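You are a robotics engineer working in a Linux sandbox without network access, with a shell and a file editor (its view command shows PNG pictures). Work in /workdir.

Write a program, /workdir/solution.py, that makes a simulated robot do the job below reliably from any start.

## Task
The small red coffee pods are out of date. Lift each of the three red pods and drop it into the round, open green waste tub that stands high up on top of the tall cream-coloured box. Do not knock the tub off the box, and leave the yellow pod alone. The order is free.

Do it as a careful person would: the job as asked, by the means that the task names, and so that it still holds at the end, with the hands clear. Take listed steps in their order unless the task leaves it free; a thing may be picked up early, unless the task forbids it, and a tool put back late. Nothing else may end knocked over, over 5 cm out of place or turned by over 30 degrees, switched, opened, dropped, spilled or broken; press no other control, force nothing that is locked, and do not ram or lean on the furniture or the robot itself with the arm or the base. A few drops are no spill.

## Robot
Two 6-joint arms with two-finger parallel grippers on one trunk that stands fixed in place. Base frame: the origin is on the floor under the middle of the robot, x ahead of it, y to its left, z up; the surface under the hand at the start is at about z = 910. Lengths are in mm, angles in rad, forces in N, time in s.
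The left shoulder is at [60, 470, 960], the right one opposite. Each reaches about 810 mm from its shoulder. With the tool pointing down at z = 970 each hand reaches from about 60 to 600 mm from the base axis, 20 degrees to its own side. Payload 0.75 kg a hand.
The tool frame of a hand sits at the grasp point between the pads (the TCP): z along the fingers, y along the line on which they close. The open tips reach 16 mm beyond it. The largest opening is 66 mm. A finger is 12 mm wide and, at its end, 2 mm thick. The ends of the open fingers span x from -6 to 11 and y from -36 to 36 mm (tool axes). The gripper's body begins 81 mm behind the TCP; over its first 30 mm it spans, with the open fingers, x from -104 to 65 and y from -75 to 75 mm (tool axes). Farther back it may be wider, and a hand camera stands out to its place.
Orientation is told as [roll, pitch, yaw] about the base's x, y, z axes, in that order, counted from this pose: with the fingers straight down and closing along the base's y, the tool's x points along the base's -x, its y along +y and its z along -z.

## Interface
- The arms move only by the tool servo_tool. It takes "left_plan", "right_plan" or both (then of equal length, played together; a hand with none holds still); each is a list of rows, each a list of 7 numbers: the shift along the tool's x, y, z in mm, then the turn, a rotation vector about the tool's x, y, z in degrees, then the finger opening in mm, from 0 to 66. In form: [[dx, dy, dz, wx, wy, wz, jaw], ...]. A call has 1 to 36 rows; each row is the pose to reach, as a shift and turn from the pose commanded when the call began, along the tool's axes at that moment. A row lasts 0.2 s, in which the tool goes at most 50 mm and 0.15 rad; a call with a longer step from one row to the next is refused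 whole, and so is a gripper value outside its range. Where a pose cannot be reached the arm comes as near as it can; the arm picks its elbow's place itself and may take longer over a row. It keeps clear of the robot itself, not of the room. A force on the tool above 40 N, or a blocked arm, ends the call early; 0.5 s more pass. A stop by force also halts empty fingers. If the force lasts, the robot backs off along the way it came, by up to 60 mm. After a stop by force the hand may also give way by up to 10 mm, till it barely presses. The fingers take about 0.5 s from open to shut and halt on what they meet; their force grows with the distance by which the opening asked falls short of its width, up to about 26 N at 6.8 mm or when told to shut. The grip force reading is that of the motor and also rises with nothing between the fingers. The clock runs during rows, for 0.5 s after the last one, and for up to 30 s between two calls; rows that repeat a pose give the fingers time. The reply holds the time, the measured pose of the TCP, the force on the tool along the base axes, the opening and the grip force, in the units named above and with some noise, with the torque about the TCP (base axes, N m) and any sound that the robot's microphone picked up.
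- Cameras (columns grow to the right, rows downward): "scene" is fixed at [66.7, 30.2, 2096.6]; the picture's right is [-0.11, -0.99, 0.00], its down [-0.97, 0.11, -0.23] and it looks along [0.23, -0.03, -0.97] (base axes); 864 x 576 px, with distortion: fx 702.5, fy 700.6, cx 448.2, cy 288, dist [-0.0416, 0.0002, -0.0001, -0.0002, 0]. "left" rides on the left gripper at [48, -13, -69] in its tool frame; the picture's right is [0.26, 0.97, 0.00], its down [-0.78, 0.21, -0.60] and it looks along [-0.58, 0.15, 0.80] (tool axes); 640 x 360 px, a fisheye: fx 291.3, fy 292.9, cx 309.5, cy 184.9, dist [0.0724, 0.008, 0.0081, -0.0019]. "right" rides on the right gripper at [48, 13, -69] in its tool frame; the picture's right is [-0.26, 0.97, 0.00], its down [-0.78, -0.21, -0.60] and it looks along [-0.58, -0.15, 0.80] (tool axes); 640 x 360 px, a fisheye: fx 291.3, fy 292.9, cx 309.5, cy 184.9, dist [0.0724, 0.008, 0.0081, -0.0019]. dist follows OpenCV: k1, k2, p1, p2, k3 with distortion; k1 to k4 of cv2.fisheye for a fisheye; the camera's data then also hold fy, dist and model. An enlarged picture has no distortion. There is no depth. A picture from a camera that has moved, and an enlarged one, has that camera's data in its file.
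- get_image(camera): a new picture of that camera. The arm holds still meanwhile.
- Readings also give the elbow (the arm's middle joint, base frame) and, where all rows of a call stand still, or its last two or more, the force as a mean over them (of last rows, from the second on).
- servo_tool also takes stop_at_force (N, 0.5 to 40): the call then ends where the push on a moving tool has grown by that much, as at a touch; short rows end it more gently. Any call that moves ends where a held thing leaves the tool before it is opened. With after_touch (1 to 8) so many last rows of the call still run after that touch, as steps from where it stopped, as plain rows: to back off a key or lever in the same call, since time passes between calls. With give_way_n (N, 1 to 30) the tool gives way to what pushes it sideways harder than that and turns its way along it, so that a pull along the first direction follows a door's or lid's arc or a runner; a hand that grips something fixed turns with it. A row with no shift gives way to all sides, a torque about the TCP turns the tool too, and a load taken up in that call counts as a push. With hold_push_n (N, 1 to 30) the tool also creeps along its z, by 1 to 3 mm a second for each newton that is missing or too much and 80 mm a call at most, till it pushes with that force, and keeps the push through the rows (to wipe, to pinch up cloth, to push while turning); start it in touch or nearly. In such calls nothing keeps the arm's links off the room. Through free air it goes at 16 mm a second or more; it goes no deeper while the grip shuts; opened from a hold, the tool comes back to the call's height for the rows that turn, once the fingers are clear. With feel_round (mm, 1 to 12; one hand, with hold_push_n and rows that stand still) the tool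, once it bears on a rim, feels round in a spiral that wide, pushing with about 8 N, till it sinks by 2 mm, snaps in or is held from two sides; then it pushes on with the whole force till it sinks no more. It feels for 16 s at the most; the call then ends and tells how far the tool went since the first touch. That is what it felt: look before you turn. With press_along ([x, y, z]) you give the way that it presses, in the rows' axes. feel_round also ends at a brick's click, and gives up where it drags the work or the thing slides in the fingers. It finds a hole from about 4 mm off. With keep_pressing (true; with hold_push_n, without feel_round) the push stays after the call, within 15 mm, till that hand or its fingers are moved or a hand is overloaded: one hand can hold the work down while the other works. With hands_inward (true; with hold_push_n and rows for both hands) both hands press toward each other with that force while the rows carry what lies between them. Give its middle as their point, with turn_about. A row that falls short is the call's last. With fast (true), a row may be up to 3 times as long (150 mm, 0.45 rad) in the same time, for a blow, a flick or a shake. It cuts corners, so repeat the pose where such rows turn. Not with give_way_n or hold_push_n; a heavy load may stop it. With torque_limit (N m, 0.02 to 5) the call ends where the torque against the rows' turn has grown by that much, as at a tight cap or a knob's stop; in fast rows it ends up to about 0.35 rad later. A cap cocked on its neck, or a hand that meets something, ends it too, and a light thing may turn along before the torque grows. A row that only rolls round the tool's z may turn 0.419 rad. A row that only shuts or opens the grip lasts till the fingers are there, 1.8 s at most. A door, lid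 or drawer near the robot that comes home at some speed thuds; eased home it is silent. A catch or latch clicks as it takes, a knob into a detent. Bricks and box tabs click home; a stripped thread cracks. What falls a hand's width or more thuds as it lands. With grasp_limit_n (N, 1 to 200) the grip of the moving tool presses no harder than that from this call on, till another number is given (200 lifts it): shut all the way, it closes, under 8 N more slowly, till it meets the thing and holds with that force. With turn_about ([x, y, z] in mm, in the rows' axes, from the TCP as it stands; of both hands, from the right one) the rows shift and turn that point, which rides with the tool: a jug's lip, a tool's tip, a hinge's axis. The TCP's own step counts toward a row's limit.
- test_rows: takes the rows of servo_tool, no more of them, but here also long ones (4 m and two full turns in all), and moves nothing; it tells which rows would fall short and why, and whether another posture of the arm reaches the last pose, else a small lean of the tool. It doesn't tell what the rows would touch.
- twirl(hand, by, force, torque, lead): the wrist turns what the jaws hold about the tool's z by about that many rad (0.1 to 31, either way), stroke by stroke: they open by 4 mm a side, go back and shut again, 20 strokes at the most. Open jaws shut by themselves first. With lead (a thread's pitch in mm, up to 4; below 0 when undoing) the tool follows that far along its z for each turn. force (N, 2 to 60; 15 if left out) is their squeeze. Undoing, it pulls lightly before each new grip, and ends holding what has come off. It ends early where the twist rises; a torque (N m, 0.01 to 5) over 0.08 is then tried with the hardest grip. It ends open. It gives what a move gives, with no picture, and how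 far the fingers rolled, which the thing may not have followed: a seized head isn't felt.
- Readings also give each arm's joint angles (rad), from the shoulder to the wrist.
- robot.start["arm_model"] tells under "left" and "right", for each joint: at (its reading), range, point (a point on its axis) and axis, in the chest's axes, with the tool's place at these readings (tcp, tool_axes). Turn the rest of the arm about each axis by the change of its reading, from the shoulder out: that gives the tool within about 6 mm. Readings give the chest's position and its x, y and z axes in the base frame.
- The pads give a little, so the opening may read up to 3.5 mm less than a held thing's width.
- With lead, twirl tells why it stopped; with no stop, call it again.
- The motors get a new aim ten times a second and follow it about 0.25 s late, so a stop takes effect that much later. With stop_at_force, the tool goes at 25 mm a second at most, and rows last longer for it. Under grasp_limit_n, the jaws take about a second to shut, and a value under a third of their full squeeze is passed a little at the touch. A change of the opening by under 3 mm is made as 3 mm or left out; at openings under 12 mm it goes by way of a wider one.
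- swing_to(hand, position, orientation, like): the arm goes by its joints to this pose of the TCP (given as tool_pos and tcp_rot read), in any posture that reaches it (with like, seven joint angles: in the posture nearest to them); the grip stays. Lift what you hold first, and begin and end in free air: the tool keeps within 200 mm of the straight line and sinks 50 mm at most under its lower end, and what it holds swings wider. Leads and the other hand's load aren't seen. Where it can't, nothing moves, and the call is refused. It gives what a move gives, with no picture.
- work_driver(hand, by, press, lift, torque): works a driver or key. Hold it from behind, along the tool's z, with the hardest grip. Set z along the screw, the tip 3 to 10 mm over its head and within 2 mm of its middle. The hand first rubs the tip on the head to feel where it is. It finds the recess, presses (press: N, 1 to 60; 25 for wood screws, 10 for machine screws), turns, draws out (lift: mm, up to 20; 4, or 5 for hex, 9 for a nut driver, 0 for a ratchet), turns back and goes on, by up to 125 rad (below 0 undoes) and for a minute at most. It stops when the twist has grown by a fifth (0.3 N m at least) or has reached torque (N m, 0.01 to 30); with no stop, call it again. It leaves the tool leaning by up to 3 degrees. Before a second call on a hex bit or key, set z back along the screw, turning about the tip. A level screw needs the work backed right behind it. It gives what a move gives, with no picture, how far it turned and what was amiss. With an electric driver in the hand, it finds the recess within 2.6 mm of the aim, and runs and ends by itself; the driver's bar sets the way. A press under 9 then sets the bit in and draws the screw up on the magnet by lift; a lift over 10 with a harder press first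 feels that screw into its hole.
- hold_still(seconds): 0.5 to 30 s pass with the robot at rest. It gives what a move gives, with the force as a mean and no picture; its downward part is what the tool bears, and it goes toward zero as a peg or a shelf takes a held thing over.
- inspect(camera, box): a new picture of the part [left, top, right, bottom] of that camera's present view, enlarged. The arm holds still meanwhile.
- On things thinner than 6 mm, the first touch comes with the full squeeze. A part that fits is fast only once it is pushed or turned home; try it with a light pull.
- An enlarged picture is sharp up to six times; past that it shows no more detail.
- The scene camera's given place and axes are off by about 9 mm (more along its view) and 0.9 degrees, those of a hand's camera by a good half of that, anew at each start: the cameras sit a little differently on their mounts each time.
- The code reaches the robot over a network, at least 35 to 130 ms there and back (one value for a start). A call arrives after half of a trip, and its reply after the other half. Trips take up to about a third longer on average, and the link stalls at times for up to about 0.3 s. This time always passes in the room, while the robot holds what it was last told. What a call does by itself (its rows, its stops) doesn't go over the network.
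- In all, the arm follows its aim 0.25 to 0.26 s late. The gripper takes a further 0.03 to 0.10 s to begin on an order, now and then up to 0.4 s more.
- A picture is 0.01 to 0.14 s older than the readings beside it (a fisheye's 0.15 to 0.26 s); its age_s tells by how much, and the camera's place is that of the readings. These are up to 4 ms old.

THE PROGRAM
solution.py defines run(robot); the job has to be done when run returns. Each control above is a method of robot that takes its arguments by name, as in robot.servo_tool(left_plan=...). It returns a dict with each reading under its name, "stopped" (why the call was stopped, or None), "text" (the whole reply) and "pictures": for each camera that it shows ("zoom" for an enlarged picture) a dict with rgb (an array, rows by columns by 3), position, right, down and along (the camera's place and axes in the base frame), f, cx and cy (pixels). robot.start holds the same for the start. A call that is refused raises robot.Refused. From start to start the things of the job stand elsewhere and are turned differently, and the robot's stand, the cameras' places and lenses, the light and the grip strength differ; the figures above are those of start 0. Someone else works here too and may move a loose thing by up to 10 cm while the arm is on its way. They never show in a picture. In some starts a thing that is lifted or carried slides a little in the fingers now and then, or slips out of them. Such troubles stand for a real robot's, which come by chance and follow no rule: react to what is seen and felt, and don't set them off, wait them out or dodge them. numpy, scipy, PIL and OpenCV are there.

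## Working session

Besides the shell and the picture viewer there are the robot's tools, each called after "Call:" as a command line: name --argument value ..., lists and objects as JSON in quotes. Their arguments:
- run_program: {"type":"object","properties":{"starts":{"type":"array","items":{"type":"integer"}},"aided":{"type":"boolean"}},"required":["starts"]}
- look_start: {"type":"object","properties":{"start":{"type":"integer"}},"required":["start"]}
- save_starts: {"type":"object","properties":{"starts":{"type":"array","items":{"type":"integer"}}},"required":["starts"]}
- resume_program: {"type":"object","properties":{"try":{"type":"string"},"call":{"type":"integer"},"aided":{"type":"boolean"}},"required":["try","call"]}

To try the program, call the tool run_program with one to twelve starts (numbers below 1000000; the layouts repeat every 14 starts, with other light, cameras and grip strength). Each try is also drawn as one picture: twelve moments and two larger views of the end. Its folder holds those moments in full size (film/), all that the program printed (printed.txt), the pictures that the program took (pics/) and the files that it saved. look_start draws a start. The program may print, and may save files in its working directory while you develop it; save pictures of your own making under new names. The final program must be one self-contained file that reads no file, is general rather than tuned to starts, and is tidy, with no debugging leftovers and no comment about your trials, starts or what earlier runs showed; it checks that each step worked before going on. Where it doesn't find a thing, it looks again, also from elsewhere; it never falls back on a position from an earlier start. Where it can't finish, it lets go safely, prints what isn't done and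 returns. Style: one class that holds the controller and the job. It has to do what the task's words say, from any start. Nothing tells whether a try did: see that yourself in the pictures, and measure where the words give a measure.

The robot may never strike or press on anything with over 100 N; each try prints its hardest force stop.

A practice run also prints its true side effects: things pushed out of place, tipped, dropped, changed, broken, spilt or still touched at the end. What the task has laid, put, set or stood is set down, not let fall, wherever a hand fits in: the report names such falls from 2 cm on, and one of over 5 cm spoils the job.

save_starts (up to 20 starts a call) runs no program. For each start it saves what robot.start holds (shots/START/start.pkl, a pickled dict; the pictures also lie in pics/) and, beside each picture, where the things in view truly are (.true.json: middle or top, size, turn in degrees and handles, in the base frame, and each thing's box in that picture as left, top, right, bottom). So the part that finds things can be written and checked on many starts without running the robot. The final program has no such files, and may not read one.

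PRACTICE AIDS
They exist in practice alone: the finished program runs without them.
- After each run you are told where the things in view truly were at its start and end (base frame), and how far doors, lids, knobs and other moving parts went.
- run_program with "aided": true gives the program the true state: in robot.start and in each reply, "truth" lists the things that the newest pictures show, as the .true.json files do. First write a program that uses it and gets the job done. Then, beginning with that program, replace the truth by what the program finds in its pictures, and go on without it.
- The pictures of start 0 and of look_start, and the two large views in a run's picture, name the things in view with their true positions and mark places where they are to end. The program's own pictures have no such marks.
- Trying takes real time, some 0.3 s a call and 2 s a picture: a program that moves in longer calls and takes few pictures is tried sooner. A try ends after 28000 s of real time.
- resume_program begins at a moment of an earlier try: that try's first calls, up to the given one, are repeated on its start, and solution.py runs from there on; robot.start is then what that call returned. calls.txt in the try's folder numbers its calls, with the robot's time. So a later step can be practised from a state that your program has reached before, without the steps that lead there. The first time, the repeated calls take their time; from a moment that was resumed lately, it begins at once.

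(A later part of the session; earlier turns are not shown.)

```bash
cd /workdir && cat dev/main.py | sed -n 420,900p
```

```text
            away = np.linalg.norm(xy - self.tub[:2], axis=-1)
            ground += np.maximum(np.interp(away, [300, 450], [0, 170]),
                                 np.interp(xy[..., 0] - self.tub[0], [160, 210], [0, 170]))
            off = np.abs((xy - self.box[:2]) @ self.turn("z", self.box[2])[:2, :2]) - BOX_HALF
            tower = np.minimum(self.solid(self.solid(off[..., 0], off[..., 1]), z - BOX_TOP),
                               self.solid(away - TUB_R, np.maximum(z - RIM_Z, BOX_TOP - z)))
        return [(gap - girth).min(1)
                for gap in (tower, self.thing_gaps(points, things), z - ground)]

    def thing_gaps(self, points, things):
        """The distance of each point from the nearest of the things."""
        gap = np.full(points.shape[:-1], 500.0)
        for x, y, radius, top in things:
            beside = np.hypot(points[..., 0] - x, points[..., 1] - y) - radius
            gap = np.minimum(gap, self.solid(beside, points[..., 2] - top))
        return gap

    @staticmethod
    def solid(beside, above):
        """The signed distance from a solid, given those from its side and from its top."""
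        return (np.hypot(np.maximum(beside, 0), np.maximum(above, 0))
                + np.minimum(np.maximum(beside, above), 0))

    def outline(self, hand):
        """Points on the fingers, the gripper's body, its cameras and a held pod, in tool axes."""
        def block(*spans):
            points = self.grid(*(np.linspace(a, b, int(np.ceil(abs(b - a) / 22)) + 1)
                                 for a, b in spans))
            return points[np.any((points == points.min(0)) | (points == points.max(0)), 1)]

        side = -1 if hand == "left" else 1
        parts = [[[x, sign * (OPEN / 2 + y), z] for z, *xs, thickness in FINGER_SECTIONS
                  for x in xs for y in (0, thickness) for sign in (-1, 1)],
                 block((-32, 30), (-75, 75), (-100, -76)),
                 block((45, 65), (4 * side, 26 * side), (-88, -68)),
                 block((-106, -62), (-23, 23), (-135, -97)),
                 block((-115, -106), (-23, 23), (-122, -106)),
                 block((-22, 22), (-32, 32), (-200, -135))]
        if self.jaw[hand] == 0:
            parts.append(GRIP_POINT + block((-12, 12), (-12, 12), (-8, 16)))
        return np.vstack(parts)

    # --------------------------------------------------------------- kinematics

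    def read_arm(self, hand):
        model = self.robot.start["arm_model"][hand]
        point = np.array(model["point"])
        upper = point[3] - point[1]
        return {"shoulder": point[1] + self.state["chest position"],
                "upper": np.linalg.norm(upper),
                "fore": np.linalg.norm(point[5] - point[3]),
                "hand": np.linalg.norm(model["tcp"] - point[5]),
                "bend": np.arctan2(upper[0], upper[2]) - model["at"][1],
                "range": np.delete(model["range"], 2, axis=0)}

    def fk(self, hand, q):
        """Tool place, tool axes, wrist and elbow for rows of six joint angles."""
        arm, turn = self.arm[hand], self.turn
        base = turn("z", q[:, 0])
        elbow = arm["shoulder"] + arm["upper"] * (base @ turn("y", q[:, 1] + arm["bend"]))[:, :, 2]
        fore = base @ turn("y", q[:, 1] + q[:, 2])
        wrist = elbow + arm["fore"] * fore[:, :, 2]
        R = fore @ turn("z", q[:, 3]) @ turn("y", q[:, 4]) @ turn("z", q[:, 5])
        return wrist + arm["hand"] * R[:, :, 2], R @ self.lean[hand], wrist, elbow

    def ik(self, hand, p, R):
        """Elbow-up joint angles for tool poses, and whether they are well within reach."""
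        arm, p = self.arm[hand], np.atleast_2d(p)
        R = np.broadcast_to(R, (len(p), 3, 3)) @ self.lean[hand].T
        wrist = p - arm["hand"] * R[:, :, 2] - arm["shoulder"]
        a, b, d = arm["upper"], arm["fore"], np.linalg.norm(wrist, axis=1)
        yaw, out = np.arctan2(wrist[:, 1], wrist[:, 0]), np.hypot(wrist[:, 0], wrist[:, 1])
        slope = np.arctan2(out, wrist[:, 2])
        upper = slope - np.arccos(np.clip((a * a + d * d - b * b) / (2 * a * d), -1, 1))
        fore = slope + np.arccos(np.clip((b * b + d * d - a * a) / (2 * b * d), -1, 1))
        W = (self.turn("z", yaw) @ self.turn("y", fore)).swapaxes(1, 2) @ R
        q = np.c_[yaw, upper - arm["bend"], fore - upper + arm["bend"],
                  np.arctan2(W[:, 1, 2], W[:, 0, 2]), np.arccos(W[:, 2, 2].clip(-1, 1)),
                  np.arctan2(W[:, 2, 1], -W[:, 2, 0])]
        return q, (self.joint_slack(hand, q) > 0) & (out > 110)

    def joint_slack(self, hand, q):
        """How far the joints are from their limits, a straight elbow and a straight wrist."""
        low, high = (self.arm[hand]["range"] + [0.2, -0.2]).T
        low = np.maximum(low, [-np.pi, -np.pi, 0.58, -2.0, 0.35, -np.pi])
        high = np.minimum(high, [np.pi, np.pi, np.pi, 2.0, np.pi, np.pi])
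        return np.minimum(q - low, high - q).min(-1)

    def attitude(self, heading, tilt):
        """Tool axes with the fingers tilted from straight down toward a heading."""
        return self.turn("z", heading) @ self.turn("y", np.pi - tilt)

    @staticmethod
    def grip_pose(pod, R, view=0.0):
        return pod - R @ (GRIP_POINT + view), R

    def grasp_pose(self, pod, axis, R, view=0.0):
        """The pose that puts the pads on the pod's flange, where a squeeze can't wedge it out."""
        ahead = np.cross(R[..., 1], UP)
        if axis[2] < 0.7:
            return self.grip_pose(pod - 9 * (ahead @ axis)[..., None] * ahead, R, view)
        return pod - 4.5 * ahead + (1.5 - GRIP_HEIGHT) * UP - R @ (TIP_CORNER + view), R

    # ------------------------------------------------------------------- motion

    def pose(self, hand):
        """The tool's place as read, and its axes corrected by what the camera has shown."""
        R = Rotation.from_euler("xyz", self.state[hand + "_tcp_rot"]).as_matrix()
        return np.array(self.state[hand + "_tool_pos"]), R * [-1, 1, -1] @ self.lean[hand]

    def travel(self, hand, p, R, pace=32, rise=0.0):
        """Go straight up by rise, then to a pose along a route clear of everything mapped."""
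        start = self.ik(hand, self.aim[hand][0] + rise * UP, self.aim[hand][1] @ self.lean[hand])
        goal = self.ik(hand, p, R)
        places, axes = self.fk(hand, self.plan_route(hand, start[0][0], goal[0][0]))[:2]
        ascent = np.linspace(places[0] - rise * UP, places[0], 30)
        self.follow(hand, np.r_[ascent, places], np.r_[axes[[0] * len(ascent)], axes], pace)

    def move(self, hand, *poses):
        """Go slowly from where the tool has got to through the poses, in straight lines."""
        poses = (self.pose(hand), *poses)
        u = np.linspace(0, 1, 200)[:, None]
        places, axes = [], []
        for (p0, R0), (p1, R1) in zip(poses, poses[1:]):
            places.append(p0 + u * (p1 - p0))
            twist = Rotation.from_matrix(R0.T @ R1).as_rotvec()
            axes.append(R0 @ Rotation.from_rotvec(u * twist).as_matrix())
        self.follow(hand, np.concatenate(places), np.concatenate(axes), 14)

    def settle(self, hand, p, R, wanted, allowed):
        """Take up the play of the soft joints until the tool is at p."""
        for _ in range(4):
            if np.linalg.norm(self.pose(hand)[0] - p) < wanted:
                return
            self.move(hand, (p, R))
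        if np.linalg.norm(self.pose(hand)[0] - p) > allowed:
            raise RuntimeError("the hand does not get to its place")

    def follow(self, hand, places, axes, pace):
        """Shift the command along a dense path, easing in and out, at most pace mm a row."""
        turns = Rotation.from_matrix(axes[1:] @ axes[:-1].swapaxes(1, 2)).magnitude()
        steps = np.maximum(np.linalg.norm(np.diff(places, axis=0), axis=1), 300 * turns)
        way = np.r_[0, np.cumsum(steps)]
        u = np.linspace(0, 1, int(1.3 * way[-1] / pace) + 3)
        marks = np.searchsorted(way, way[-1] * (u - np.sin(2 * np.pi * u) / (8 * np.pi)))
        marks = np.r_[marks, marks[-1], marks[-1]].clip(0, len(way) - 1)
        for first in range(0, len(marks) - 1, 28):
            origin, part = marks[first], marks[first + 1:first + 29]
            turn = Rotation.from_matrix(axes[part] @ axes[origin].T)
            self.servo(hand, places[part] - places[origin], turn.as_rotvec())

    def set_jaw(self, hand, width):
        self.jaw[hand] = width
        self.servo(hand, np.zeros((4, 3)), np.zeros((4, 3)), grasp_limit_n=GRIP_FORCE)

    def servo(self, hand, shifts, turns, **options):
        """Play rows of shifts and rotation vectors, given in the base's axes."""
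        p, R = self.aim[hand]
        plan = np.c_[shifts @ R, np.degrees(turns @ R), np.full(len(shifts), self.jaw[hand])]
        self.state = self.robot.servo_tool(**{hand + "_plan": plan.tolist()}, **options)
        self.aim[hand] = p + shifts[-1], Rotation.from_rotvec(turns[-1]).as_matrix() @ R
        p, R = self.pose(hand)
        if self.state["stopped"] or np.linalg.norm(p - self.aim[hand][0]) > 50:
            self.aim[hand] = p, R @ self.lean[hand].T
            raise RuntimeError(self.state["stopped"] or "the arm fell short")

    # --------------------------------------------------- seeing the whole counter

    def scene_picture(self):
        return self.robot.get_image(camera="scene")["pictures"]["scene"]

    def find_tub(self, picture, least_score, hint=None):
        """The middle of a round rim of the tub's size with a dark green inside, or None."""
        view = self.plan_view(picture, RIM_Z)
        gx, gy = np.gradient(np.log(np.nan_to_num(view) + 30), axis=(0, 1))
        edges = ((gx + 1j * gy) ** 2).sum(-1)
        edges /= np.abs(edges) + 0.06 ** 2
        cells = self.disc_cells(TUB_R + 6, flat=False) @ [1, 1j, 0]
        band = np.exp(-((np.abs(cells) - TUB_R + 1) / 2.5) ** 2)
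        band = band / band.sum() * np.exp(2j * np.angle(cells))
        rim = self.correlate(edges.real, band.real) + self.correlate(edges.imag, band.imag)
        inside, green, dark = (self.coverage(mask, TUB_R - 5) for mask in (
            self.is_green(view) | self.is_red(view) | (view[..., 1] < 40),
            self.is_green(view), view[..., 1] < 90))
        score = rim * inside * np.minimum(green / 0.3, 1) * np.minimum(dark / 0.3, 1)
        if hint is not None:  # a fainter match will do where another camera sees the tub too
            score[np.linalg.norm(PLAN - hint[:2], axis=-1) < 60] *= 1.6
        best = np.unravel_index(score.argmax(), score.shape)
        return np.r_[PLAN[best], RIM_Z] if score[best] > least_score else None

    def find_box(self, picture):
        """x, y and turn of the box under the tub, from its outline against the redder wood."""
        foot = np.c_[BOX_HALF * [[1, 1], [-1, 1], [-1, -1], [1, -1]], np.full(4, TABLE_Z)]
        top = foot + (BOX_TOP - TABLE_Z) * UP
        edges = self.lines(np.vstack([foot, foot, top]),
                           np.vstack([np.roll(foot, -1, 0), top, np.roll(top, -1, 0)]))
        offsets = np.arange(-9, 10, 3)
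        trials = self.grid(self.tub[0] + offsets, self.tub[1] + offsets,
                           np.radians(np.arange(-90, 90, 3)))
        R, centre = self.turn("z", trials[:, 2]), trials * [1, 1, 0]
        eye = (picture["position"] - centre)[:, None] @ R
        facing = 1 * (((eye - foot) * np.roll(self.circle(4), -1, 0)).sum(-1) > 0)
        outward = np.c_[facing, np.roll(facing, 1, 1) - facing, 1 - facing]
        pixels = self.project(picture, self.placed(edges, R, centre))
        inner, outer = self.either_side(self.smooth(picture, 0.7), pixels, 1.5)
        step = np.nan_to_num(np.log((outer + 30) / (inner + 30))) * outward[..., None, None]
        step[self.is_green(inner) | self.is_green(outer)] = 0
        contrast = (np.abs(np.tanh(step.mean(-1) / 0.12).mean(2))
                    + np.tanh((step[..., 1] - step[..., 0]) / 0.04).mean(2))
        length = np.linalg.norm(pixels[:, :, -1] - pixels[:, :, 0], axis=-1)
        return trials[(contrast * length).sum(1).argmax()]

    def find_things(self, picture):
        """The red pods, the yellow pods and the green clutter on the counter round the box."""
        rim = self.tub + (TUB_R + 3) * self.circle(24)
        tub = self.project(picture, np.vstack([rim, rim - (RIM_Z - BOX_TOP) * UP]))
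        rgb = cv2.fillConvexPoly(np.array(picture["rgb"], np.uint8, order="C"),
                                 cv2.convexHull(tub.astype(np.int32)), (128, 128, 128))
        view = self.plan_view(dict(picture, rgb=rgb), TABLE_Z + 4)
        near = np.linalg.norm(PLAN - self.tub[:2], axis=-1) < 360

        clutter, eye = [], picture["position"]
        green = self.is_green(view) & (view[..., 2] < 0.7 * view[..., 1] - 6)
        green = cv2.morphologyEx(green.astype(np.uint8), cv2.MORPH_OPEN, np.ones((3, 3)))
        for contour in cv2.findContours(green, cv2.RETR_EXTERNAL, cv2.CHAIN_APPROX_NONE)[0]:
            middle, size, _ = cv2.minAreaRect(contour)
            narrow, wide = CELL * np.sort(size)
            if narrow > 30 and wide < 2.2 * narrow:
                rise = np.interp(wide, [140, 200], [35, 185])  # large things are taken to be tall
                nearer = 1 - 0.6 * rise / (eye[2] - TABLE_Z)
                centre = PLAN[0, 0] + CELL * np.array(middle[::-1])
                clutter.append([*(eye[:2] + nearer * (centre - eye[:2])),
                                nearer * (narrow + wide) / 4, TABLE_Z + rise])
        return (self.find_pods(self.is_red(view) & near, 0.2),
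                self.find_pods(self.is_yellow(view) & near, 0.45), clutter)

    def find_pods(self, mask, least_fill):
        """(place, whether seen whole) of each pod-sized patch in a mask of the plan view."""
        pods, rest = [], mask.copy()
        for _ in range(10):
            fill = self.coverage(rest, POD_R)
            best = np.unravel_index(fill.argmax(), fill.shape)
            if fill[best] < least_fill:
                break
            distance = np.linalg.norm(PLAN - PLAN[best], axis=-1)
            patch = distance < POD_R + 4
            around = mask[~patch & (distance < POD_R + 12)].mean()
            if around < 0.4:
                pods.append((np.r_[PLAN[patch & rest].mean(0), TABLE_Z + GRIP_HEIGHT],
                             fill[best] > 0.8 and around < 0.08))
            rest &= ~patch
        return pods

    def tub_contents(self, picture):
        """The colours seen through the tub's opening, over a disc halfway down in it."""
        cells = self.tub + self.disc_cells(TUB_R) - 45 * UP
        eye = picture["position"]
        crossing = eye + (cells - eye) * ((RIM_Z - eye[2]) / (cells[:, 2:] - eye[2]))
        through = np.linalg.norm(crossing - self.tub, axis=1) < TUB_R - TUB_WALL
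        colours = self.sample(self.smooth(picture, 0.7), self.project(picture, cells)[None])[0]
        return colours * through[:, None]

    def gained_pod(self, before, after):
        """Whether red shows in the tub where there was none, or a clearly brighter red."""
        new = self.is_red(after) & (~self.is_red(before) | (after[:, 0] > 1.4 * before[:, 0]))
        return new.sum() * CELL ** 2 > 0.1 * np.pi * POD_R ** 2

    # ------------------------------------------------- seeing with a hand camera

    def hand_picture(self, hand, close_up=False):
        """A picture from a hand camera, placed by the corrected pose of the hand."""
        if close_up:
            picture = self.robot.inspect(camera=hand, box=FINGERTIP_VIEW)["pictures"]["zoom"]
        else:
            picture = self.robot.get_image(camera=hand)["pictures"][hand]
        p, R = self.pose(hand)
        axes = {key: picture[key] @ R @ self.lean[hand].T for key in ("right", "down", "along")}
        if close_up:
            self.locate_eye(hand, dict(picture, position=self.eye[hand], **axes))
        return dict(picture, position=p + R @ self.eye[hand],
                    **{key: R @ axis for key, axis in axes.items()})

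    def locate_eye(self, hand, picture):
        """Correct the camera's place on its mount by the dark outline of the fingertips."""
        half = self.state[hand + "_grip_width"] / 2
        edges = self.lines([[-15.5, half + 3.6, -20], [-2.5, half, 16], [7.5, half + 2.1, 16]],
                           [[-2.5, half, 16], [7.5, half, 16], [14.3, half + 18.3, -20]])
        edges = np.vstack([edges, edges[:, ::-1] * [1, -1, 1]])

        def score(shifts, progress):
            width = 16 * 0.1 ** progress
            inner, outer = self.either_side(np.log(self.smooth(picture, width / 2) + 20),
                                            self.project(picture, edges - shifts[:, None, None]),
                                            width)
            return np.nan_to_num(np.tanh((outer - inner).mean(-1) / 0.7)).mean((1, 2))

        shift, quality = self.optimise(score, [4, 4, 6], 8, 1500)
        if quality > self.eye_score[hand]:
            self.eye[hand], self.eye_score[hand] = self.eye[hand] + shift, quality

    def spot_pod(self, hand, place):
        """Place and axis of the mapped pod, told from its neighbours by how they stand.

        A pod that stands upright also shows how the hand truly leans.
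        """
        expected = place + self.shift
        on_its_side, on_its_head = 0.96 * self.circle(8) - 0.28 * UP, self.turn("x", 3.1) @ UP
        seen = self.see_pods(hand, expected, 130, [UP, *on_its_side, on_its_head])
        places = np.array([pod for pod, _, _ in seen])
        _, axis, match = max(seen, key=lambda fit: fit[2] * (fit[1][2] > UPRIGHT))
        level = self.swing(axis, UP) if match > 0.8 and axis[2] > UPRIGHT else np.eye(3)
        p, R = self.pose(hand)
        places = p + (places - p) @ level.T

        mapped = np.array([pod for pod, _ in self.pods]) - place
        misfit = np.linalg.norm((places - places[:, None])[:, :, None] - mapped, axis=-1)
        distance = np.linalg.norm(places - expected, axis=1)
        best = np.argmin(distance + misfit.min(2).clip(0, 30).sum(1))
        if distance[best] > 35 + self.shift_doubt:
            raise RuntimeError("the pod is not where it was")
        self.lean[hand] = self.lean[hand] @ R.T @ level @ R
        self.practised.add(hand)
        return places[best], level @ seen[best][1]

    def track_pod(self, hand, expected, axis, tolerance):
        """Place and axis of a pod that was seen a moment ago."""
        seen = self.see_pods(hand, expected, tolerance + 12, [axis])
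        pod, axis, _ = min(seen, key=lambda fit: np.linalg.norm(fit[0] - expected))
        if np.linalg.norm(pod - expected) > tolerance:
            raise RuntimeError("the pod is not where it was")
        return pod, axis

    def see_pods(self, hand, around, reach, axes):
        """(place, axis, match) of the red pods before the hand, trying each of the axes."""
        picture = self.hand_picture(hand, close_up=True)
        eye, seen = picture["position"], []
        for guess, rays in self.red_patches(picture):
            if np.linalg.norm(guess - around) > reach + 0.2 * np.linalg.norm(around - eye):
                continue
            best = (0, None, None)
            for index, axis in enumerate(axes):
                match, centre, found = self.fit_pod(eye, rays, guess, axis)
                lean = np.ptp(np.arccos(np.clip([found[2], axis[2]], -1, 1)))
                match -= 0.25 * (lean > SEEMING_LEAN) + 0.1 * (index > 0)
                best = max(best, (match, centre, found), key=lambda fit: fit[0])
                if best[0] > 0.88:
                    break
            match, centre, axis = best
            if match > 0.5:
                lowest = min(height * axis[2] - radius * np.hypot(*axis[:2]) * (abs(axis[2]) < 0.9)
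                             for radius, height in POD_FLANGE + POD_BODY)
                seen.append((centre + (lowest + GRIP_HEIGHT) * UP, axis, match))
        if not seen:
            raise RuntimeError("the hand camera shows no red pod near the expected place")
        return seen

    def red_patches(self, picture):
        """For each round red patch: where a pod of that size would be, and its outline's rays."""
        colours = self.smooth(picture, 1.0)
        red = self.is_red(colours).astype(np.uint8)
        hidden = cv2.dilate(self.is_yellow(colours).astype(np.uint8), np.ones((9, 9)),
                            borderValue=1)  # by the yellow pod or the picture's edge
        contours = cv2.findContours(red, cv2.RETR_EXTERNAL, cv2.CHAIN_APPROX_NONE)[0]
        contours = [contour for contour in contours if len(contour) > 100]
        red = cv2.drawContours(np.zeros_like(red), contours, -1, 1, cv2.FILLED)
        depth = cv2.distanceTransform(np.pad(red, 1), cv2.DIST_L2, cv2.DIST_MASK_PRECISE)
        depth = depth[1:-1, 1:-1]

        def rays(pixels):
            local = (pixels - [picture["cx"], picture["cy"]]) / picture["f"]
            return np.c_[local, np.ones(len(local))] @ self.camera_axes(picture)

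        for _ in range(6):
            _, radius, _, middle = cv2.minMaxLoc(depth)
            if radius < 18:
                return
            outline = np.vstack(contours)[:, 0]
            outline = outline[(hidden[outline[:, 1], outline[:, 0]] == 0)
                              & (np.linalg.norm(outline - middle, axis=1) < 1.9 * radius)]
            if len(outline) > 60:
                offset = rays(np.array([middle]))[0] * picture["f"] * 14 / radius
                yield picture["position"] + offset, rays(outline[::len(outline) // 160 + 1])
            depth = cv2.circle(depth.copy(), middle, int(1.25 * radius), 0, cv2.FILLED)

    def fit_pod(self, eye, rays, centre, axis):
        """Fit the pod's shape to the rays along its outline: share matched, centre and axis."""
        frame = self.swing(UP, (centre - eye) / np.linalg.norm(centre - eye))
        seen = rays @ frame
        seen = seen[:, :2] / seen[:, 2:]
        ring = self.circle(60)
        parts = [np.vstack([radius * ring + height * UP for radius, height in part])
                 for part in (POD_FLANGE, POD_BODY)]
        upright, extents = self.swing(UP, axis), seen @ ring[:, :2].T

        def axes(x):
            return upright @ Rotation.from_rotvec([*x[3:] / 60, 0]).as_matrix()

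        def miss(x):
            """How far each seen point lies outside the pod's silhouette."""
            offset, R = centre + x[:3] - eye, axes(x)
            points = [(part @ R.T + offset) @ frame for part in parts]
            support = [((p[:, :2] / p[:, 2:]) @ ring[:, :2].T).max(0) for p in points]
            return (extents - np.array(support)[:, None]).max(2).min(0) * np.linalg.norm(offset)

        x = np.zeros(5)
        for stiffness, slack in ((3.0, 2.0), (0.1, 0.4)):
            x = least_squares(lambda x: np.r_[miss(x), stiffness * x[3:]], x,
                              loss="cauchy", f_scale=slack, max_nfev=25).x
        misses, middle = np.abs(miss(x)), (centre + x[:3] - eye) @ frame
        bearings = np.angle((seen[misses < 0.7] - middle[:2] / middle[2]) @ [1, 1j], deg=True)
        match = len(np.unique(bearings // 10)) / 36
        return match - np.median(misses.clip(0, 0.3)) / 3, centre + x[:3], axes(x)[:, 2]

    def sight_tub(self, hand):
        """Check that a red pod is in the fingers and tie the map to the rim seen before them."""
        picture = self.hand_picture(hand)
        p, R = self.pose(hand)
        between = self.project(picture, p + (GRIP_POINT + self.disc_cells(14)) @ R.T)
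        if self.is_red(self.sample(self.smooth(picture, 1.0), between[None])).mean() < 0.2:
            raise RuntimeError("no red pod shows between the fingers")

        centre = self.tub + self.shift
        view = picture["position"] - centre
        ring = self.circle(60) @ self.turn("z", np.arctan2(view[1], view[0])).T
        radius = np.where(ring @ view > TUB_R, TUB_R - TUB_WALL, TUB_R)  # near side: inner edge
        graze = np.arccos(min(1, (TUB_R + 4) / np.hypot(*view[:2])))
        sides = self.turn("z", np.array([graze, -graze])) @ ring[0]
        walls = self.lines(TUB_R * sides, TUB_FOOT_R * sides - (RIM_Z - BOX_TOP) * UP)
        edges = np.vstack([(radius[:, None] * ring).reshape(6, 10, 3), [walls[0, ::-1], walls[1]]])
        spread = np.array([10, 10, 8, 0.04, 0.04])

        def score(x, progress):
            width = 6 * 0.2 ** progress
            tilt = Rotation.from_rotvec(np.c_[x[:, 3:], np.zeros(len(x))]).as_matrix()
            pixels = self.project(picture, self.placed(edges, tilt, centre + x[:, :3]))
            outer, inner = self.either_side(self.smooth(picture, width / 2), pixels, width)
            step = np.tanh(np.linalg.norm(np.log((inner + 20) / (outer + 20)), axis=-1) / 0.35)
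            step = np.where(self.is_green(inner) & ~self.is_red(outer), np.nan_to_num(step), 0)
            return step.mean((1, 2)) - 0.004 * ((x / spread) ** 2).sum(1)

        x, quality = self.optimise(score, spread, 12, 2000)
        if quality < 0.15 or np.linalg.norm(x[:3]) > 30:
            raise RuntimeError("the hand camera does not show the tub at the expected place")
        self.shift = self.shift + x[:3]

    # ------------------------------------------------------------ picture helpers

    @staticmethod
    def camera_axes(picture):
        return np.array([picture["right"], picture["down"], picture["along"]])

    def project(self, picture, points):
        local = (points - picture["position"]) @ self.camera_axes(picture).T
        xy, depth, k = local[..., :2], local[..., 2:], picture.get("dist")
        if picture.get("model") == "fisheye":
            radius = np.linalg.norm(xy, axis=-1, keepdims=True) + 1e-9
            angle = np.arctan2(radius, depth)
            xy = xy / radius * angle * np.polyval([*k[::-1], 1], angle ** 2)
        else:
            xy = xy / np.maximum(depth, 1)
            if k is not None:
                xy = xy * np.polyval([k[4], k[1], k[0], 1], (xy ** 2).sum(-1, keepdims=True))
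        return xy * [picture["f"], picture.get("fy", picture["f"])] + [picture["cx"], picture["cy"]]

    def plan_view(self, picture, z):
        """The picture laid onto the level plane at height z."""
        plane = np.dstack([PLAN, np.full(PLAN.shape[:2], z)])
        return self.sample(self.smooth(picture, 0.7), self.project(picture, plane))

    def either_side(self, image, pixels, width):
        """The colours on the two sides of curves given as (trial, curve, point, 2) pixels."""
        tangent = np.gradient(pixels, axis=-2)
        normal = tangent[..., ::-1] * [width, -width]
        normal /= np.linalg.norm(tangent, axis=-1, keepdims=True) + 1e-9
        return [self.sample(image, (pixels + sign * normal).reshape(len(pixels), -1, 2))
                .reshape(*pixels.shape[:-1], 3) for sign in (-1, 1)]

    def coverage(self, mask, radius):
        """The share of a disc round each cell of the plan view that the mask covers."""
        disc = np.linalg.norm(self.disc_cells(radius, flat=False), axis=-1) < radius
        return self.correlate(mask, disc / disc.sum())
```

```bash
cd /workdir && cat dev/main.py | sed -n 900,990p; echo ------; cat dev/dbg.py; echo -----; cat dev/exp.py; ls runs | tail -20
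```

```text
        return self.correlate(mask, disc / disc.sum())

    @staticmethod
    def correlate(image, kernel):
        return cv2.filter2D(image.astype(np.float32), -1, np.ascontiguousarray(kernel))

    @staticmethod
    def smooth(picture, sigma):
        return cv2.GaussianBlur(picture["rgb"].astype(np.float32), (0, 0), sigma)

    @staticmethod
    def sample(image, pixels):
        return cv2.remap(image, pixels.astype(np.float32), None, cv2.INTER_LINEAR,
                         borderValue=(np.nan,) * 3)

    @staticmethod
    def is_red(colours):
        r, g, b = np.moveaxis(colours, -1, 0)
        return (r + b - 2 * g > 0.3 * (r + 20)) & (r > b)

    @staticmethod
    def is_green(colours):
        r, g, b = np.moveaxis(colours, -1, 0)
        return (2 * g - r - b > 0.27 * (g + 20)) & (g > 0.9 * r)

    @staticmethod
    def is_yellow(colours):
        r, g, b = np.moveaxis(colours, -1, 0)
        return (g - b > 0.5 * (g + 20)) & (r > 1.05 * g) & (g > 0.55 * r)

    # ----------------------------------------------------------- geometry helpers

    @staticmethod
    def optimise(score, spread, rounds, size):
        """The best vector near zero and its score, by breeding from the best random trials."""
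        random = np.random.default_rng(0)
        trials = random.normal(size=(size, len(spread))) * spread
        trials[0] = 0
        for progress in np.linspace(0, 1, rounds):
            scores = score(trials, progress)
            best = trials[np.argsort(-scores)[:size // 15]]
            trials = best[np.arange(size) % len(best)]
            trials[len(best):] += random.multivariate_normal(
                np.zeros(len(spread)), 0.5 * np.cov(best.T), size - len(best))
        return best[0], scores.max()

    @staticmethod
    def turn(axis, angles):
        vectors = np.multiply.outer(angles, np.eye(3)["xyz".index(axis)])
        return Rotation.from_rotvec(vectors).as_matrix()

    @staticmethod
    def swing(a, b):
        """The shortest rotation that takes unit vector a to unit vector b."""
        cross = np.cross(a, b)
        sine = np.linalg.norm(cross)
        return Rotation.from_rotvec(cross * np.arctan2(sine, a @ b) / (sine + 1e-12)).as_matrix()

    @staticmethod
    def placed(curves, R, origins):
        """Copies of the curves, one for each rotation and origin."""
        return curves @ R.swapaxes(1, 2)[:, None] + origins[:, None, None]

    @staticmethod
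    def grid(*axes):
        return np.stack(np.meshgrid(*axes, indexing="ij"), -1).reshape(-1, len(axes))

    @staticmethod
    def lines(starts, ends):
        return np.linspace(starts, ends, 12, axis=1)[:, 1:-1]

    @staticmethod
    def circle(count):
        angles = np.linspace(0, 2 * np.pi, count, endpoint=False)
        return np.c_[np.cos(angles), np.sin(angles), np.zeros(count)]

    def disc_cells(self, radius, flat=True):
        """Level cells round the origin: a list of those within radius, or their whole square."""
        steps = CELL * np.arange(-(radius // CELL), radius // CELL + 1)
        cells = self.grid(steps, steps, [0.0])
        if flat:
            return cells[np.linalg.norm(cells, axis=1) < radius]
        return cells.reshape(len(steps), len(steps), 3)


def run(robot):
    PodClearer(robot).work()
------

import pickle
np.set_printoptions(precision=1, suppress=True, linewidth=220)
_say = print
def log(*a):
    with open('debug.txt', 'a') as f: _say(*a, file=f)
def print(*a):
    log(*a); _say(*a)
def deg(R): return Rotation.from_matrix(R).as_rotvec(degrees=True)
class Dbg(PodClearer):
    n = 0
    def follow(s, hand, places, axes, pace):
        try: super().follow(hand, places, axes, pace)
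        finally:
            p, R = s.pose(hand); q = s.ik(hand, p, R)[0]
            log('   t', s.state['time_s'], hand[0], 'to', places[-1], 'err', p - places[-1], deg(R @ axes[-1].T), 'F', s.state[hand + '_wrist_force'], 'w', s.state[hand + '_grip_width'], 'gaps', np.array(s.gaps(hand, q, s.things)).ravel(), 'q3 %.2f' % q[0, 2])
    def set_jaw(s, hand, w):
        super().set_jaw(hand, w); log('   jaw', w, s.state[hand + '_grip_width'], s.state[hand + '_finger_force'])
    def see_pods(s, hand, around, *a):
        r = super().see_pods(hand, around, *a)
        for p, ax, m in r: log('     fit %.2f' % m, p - around, ax * 57.3)
        return r
    def spot_pod(s, hand, place):
        e = place + s.shift
        r = super().spot_pod(hand, place); log('  pod', r[0], 'dev', r[0] - e, 'lean', deg(s.lean[hand]), 'eye', s.eye[hand], '%.2f' % s.eye_score[hand]); return r
    def track_pod(s, hand, e, *a):
        r = super().track_pod(hand, e, *a); log('  pod', r[0], 'dev', r[0] - e, 'eye', s.eye[hand], '%.2f' % s.eye_score[hand]); return r
    def optimise(s, score, spread, *a):
        r = PodClearer.optimise(score, spread, *a)
        if len(spread) == 5: log('  rim', r[0][:3], r[0][3:] * 57.3, '%.2f' % r[1], 'shift', s.shift, 'new', s.shift + r[0][:3])
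        return r
    def hand_picture(s, hand, close_up=False):
        pic = super().hand_picture(hand, close_up)
        if not close_up:
            s.n += 1
            pickle.dump(dict(pic=pic, pose=s.pose(hand), tub=s.tub, shift=s.shift), open('tub%d.pkl' % s.n, 'wb'))
        return pic
    def survey(s):
        r = super().survey(); log('SURVEY', s.tub, s.box * [1, 1, 57.3], [(p[:2], bool(w)) for p, w in s.pods], 'shift', s.shift, 'red', s.is_red(s.contents).sum() * 4); return r
    def pick(s, hand, place, whole, R):
        log('PICK', hand, place); super().pick(hand, place, whole, R)
    def grip(s, hand, pod, axis, R):
        log('GRIP', hand, pod - s.shift - s.tub * [1, 1, 0], 'heading %.0f tilt %.0f' % (np.degrees(np.arctan2(R[1, 2], R[0, 2])), np.degrees(np.arccos(-R[2, 2]))), 'upright' if axis[2] > 0.7 else 'lying'); super().grip(hand, pod, axis, R)
def run(robot):
    open('debug.txt', 'w').close()
    Dbg(robot).work()
-----
def print(*a): log(*a)
MAX_ROUNDS = 36
class Exp(Dbg):
    k = 0
    def choose(s):
        pods = s.pods
        if pods: s.pods = [pods[s.k % len(pods)]]
        c = super().choose(); s.pods = pods
        return c or super().choose()
    def pick(s, *a):
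        global GRIP_FORCE
        s.k += 1; GRIP_FORCE = (10.0, 20.0)[s.k % 2]
        super().pick(*a)
    def deliver(s, hand):
        w0 = s.state[hand + '_grip_width']; p0 = s.pose(hand)[0] - s.shift - s.tub
        R = s.plan_over_tub(hand, [s.tub + s.shift + 36 * UP], 0)[1]
        try:
            s.travel(hand, *s.grip_pose(s.tub + s.shift, R, RIM_VIEW), pace=24, rise=LIFT)
            s.put_back_()
            log('CYCLE', GRIP_FORCE, w0, s.w1, p0[:2])
        except RuntimeError as e:
            log('CYCLE', GRIP_FORCE, w0, 'SLIP' if 'held' in str(e) else str(e)[:40], p0[:2], 'at', s.pose(hand)[0] - s.shift - s.tub * [1, 1, 0]); raise
    def put_back_(s):
        hand = s.loaded_hand(); s.check_held(hand or 'left')
        p, R = s.picked_at
        s.travel(hand, p + LIFT * UP, R, pace=24)
        s.w1 = s.state[hand + '_grip_width']
        s.settle(hand, p + 15 * UP, R, 4, 15); s.settle(hand, p + UP, R, 2.0, 15.0)
        s.set_jaw(hand, OPEN)
def run(robot):
    open('debug.txt', 'w').close()
    Exp(robot).work()
012_start209
012_start210
012_start211
013_start200
013_start212
013_start213
013_start214
013_start215
013_start216
013_start217
013_start218
013_start219
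013_start220
013_start221
013_start222
014_start213
014_start218
015_start208
015_start213
015_start218
```

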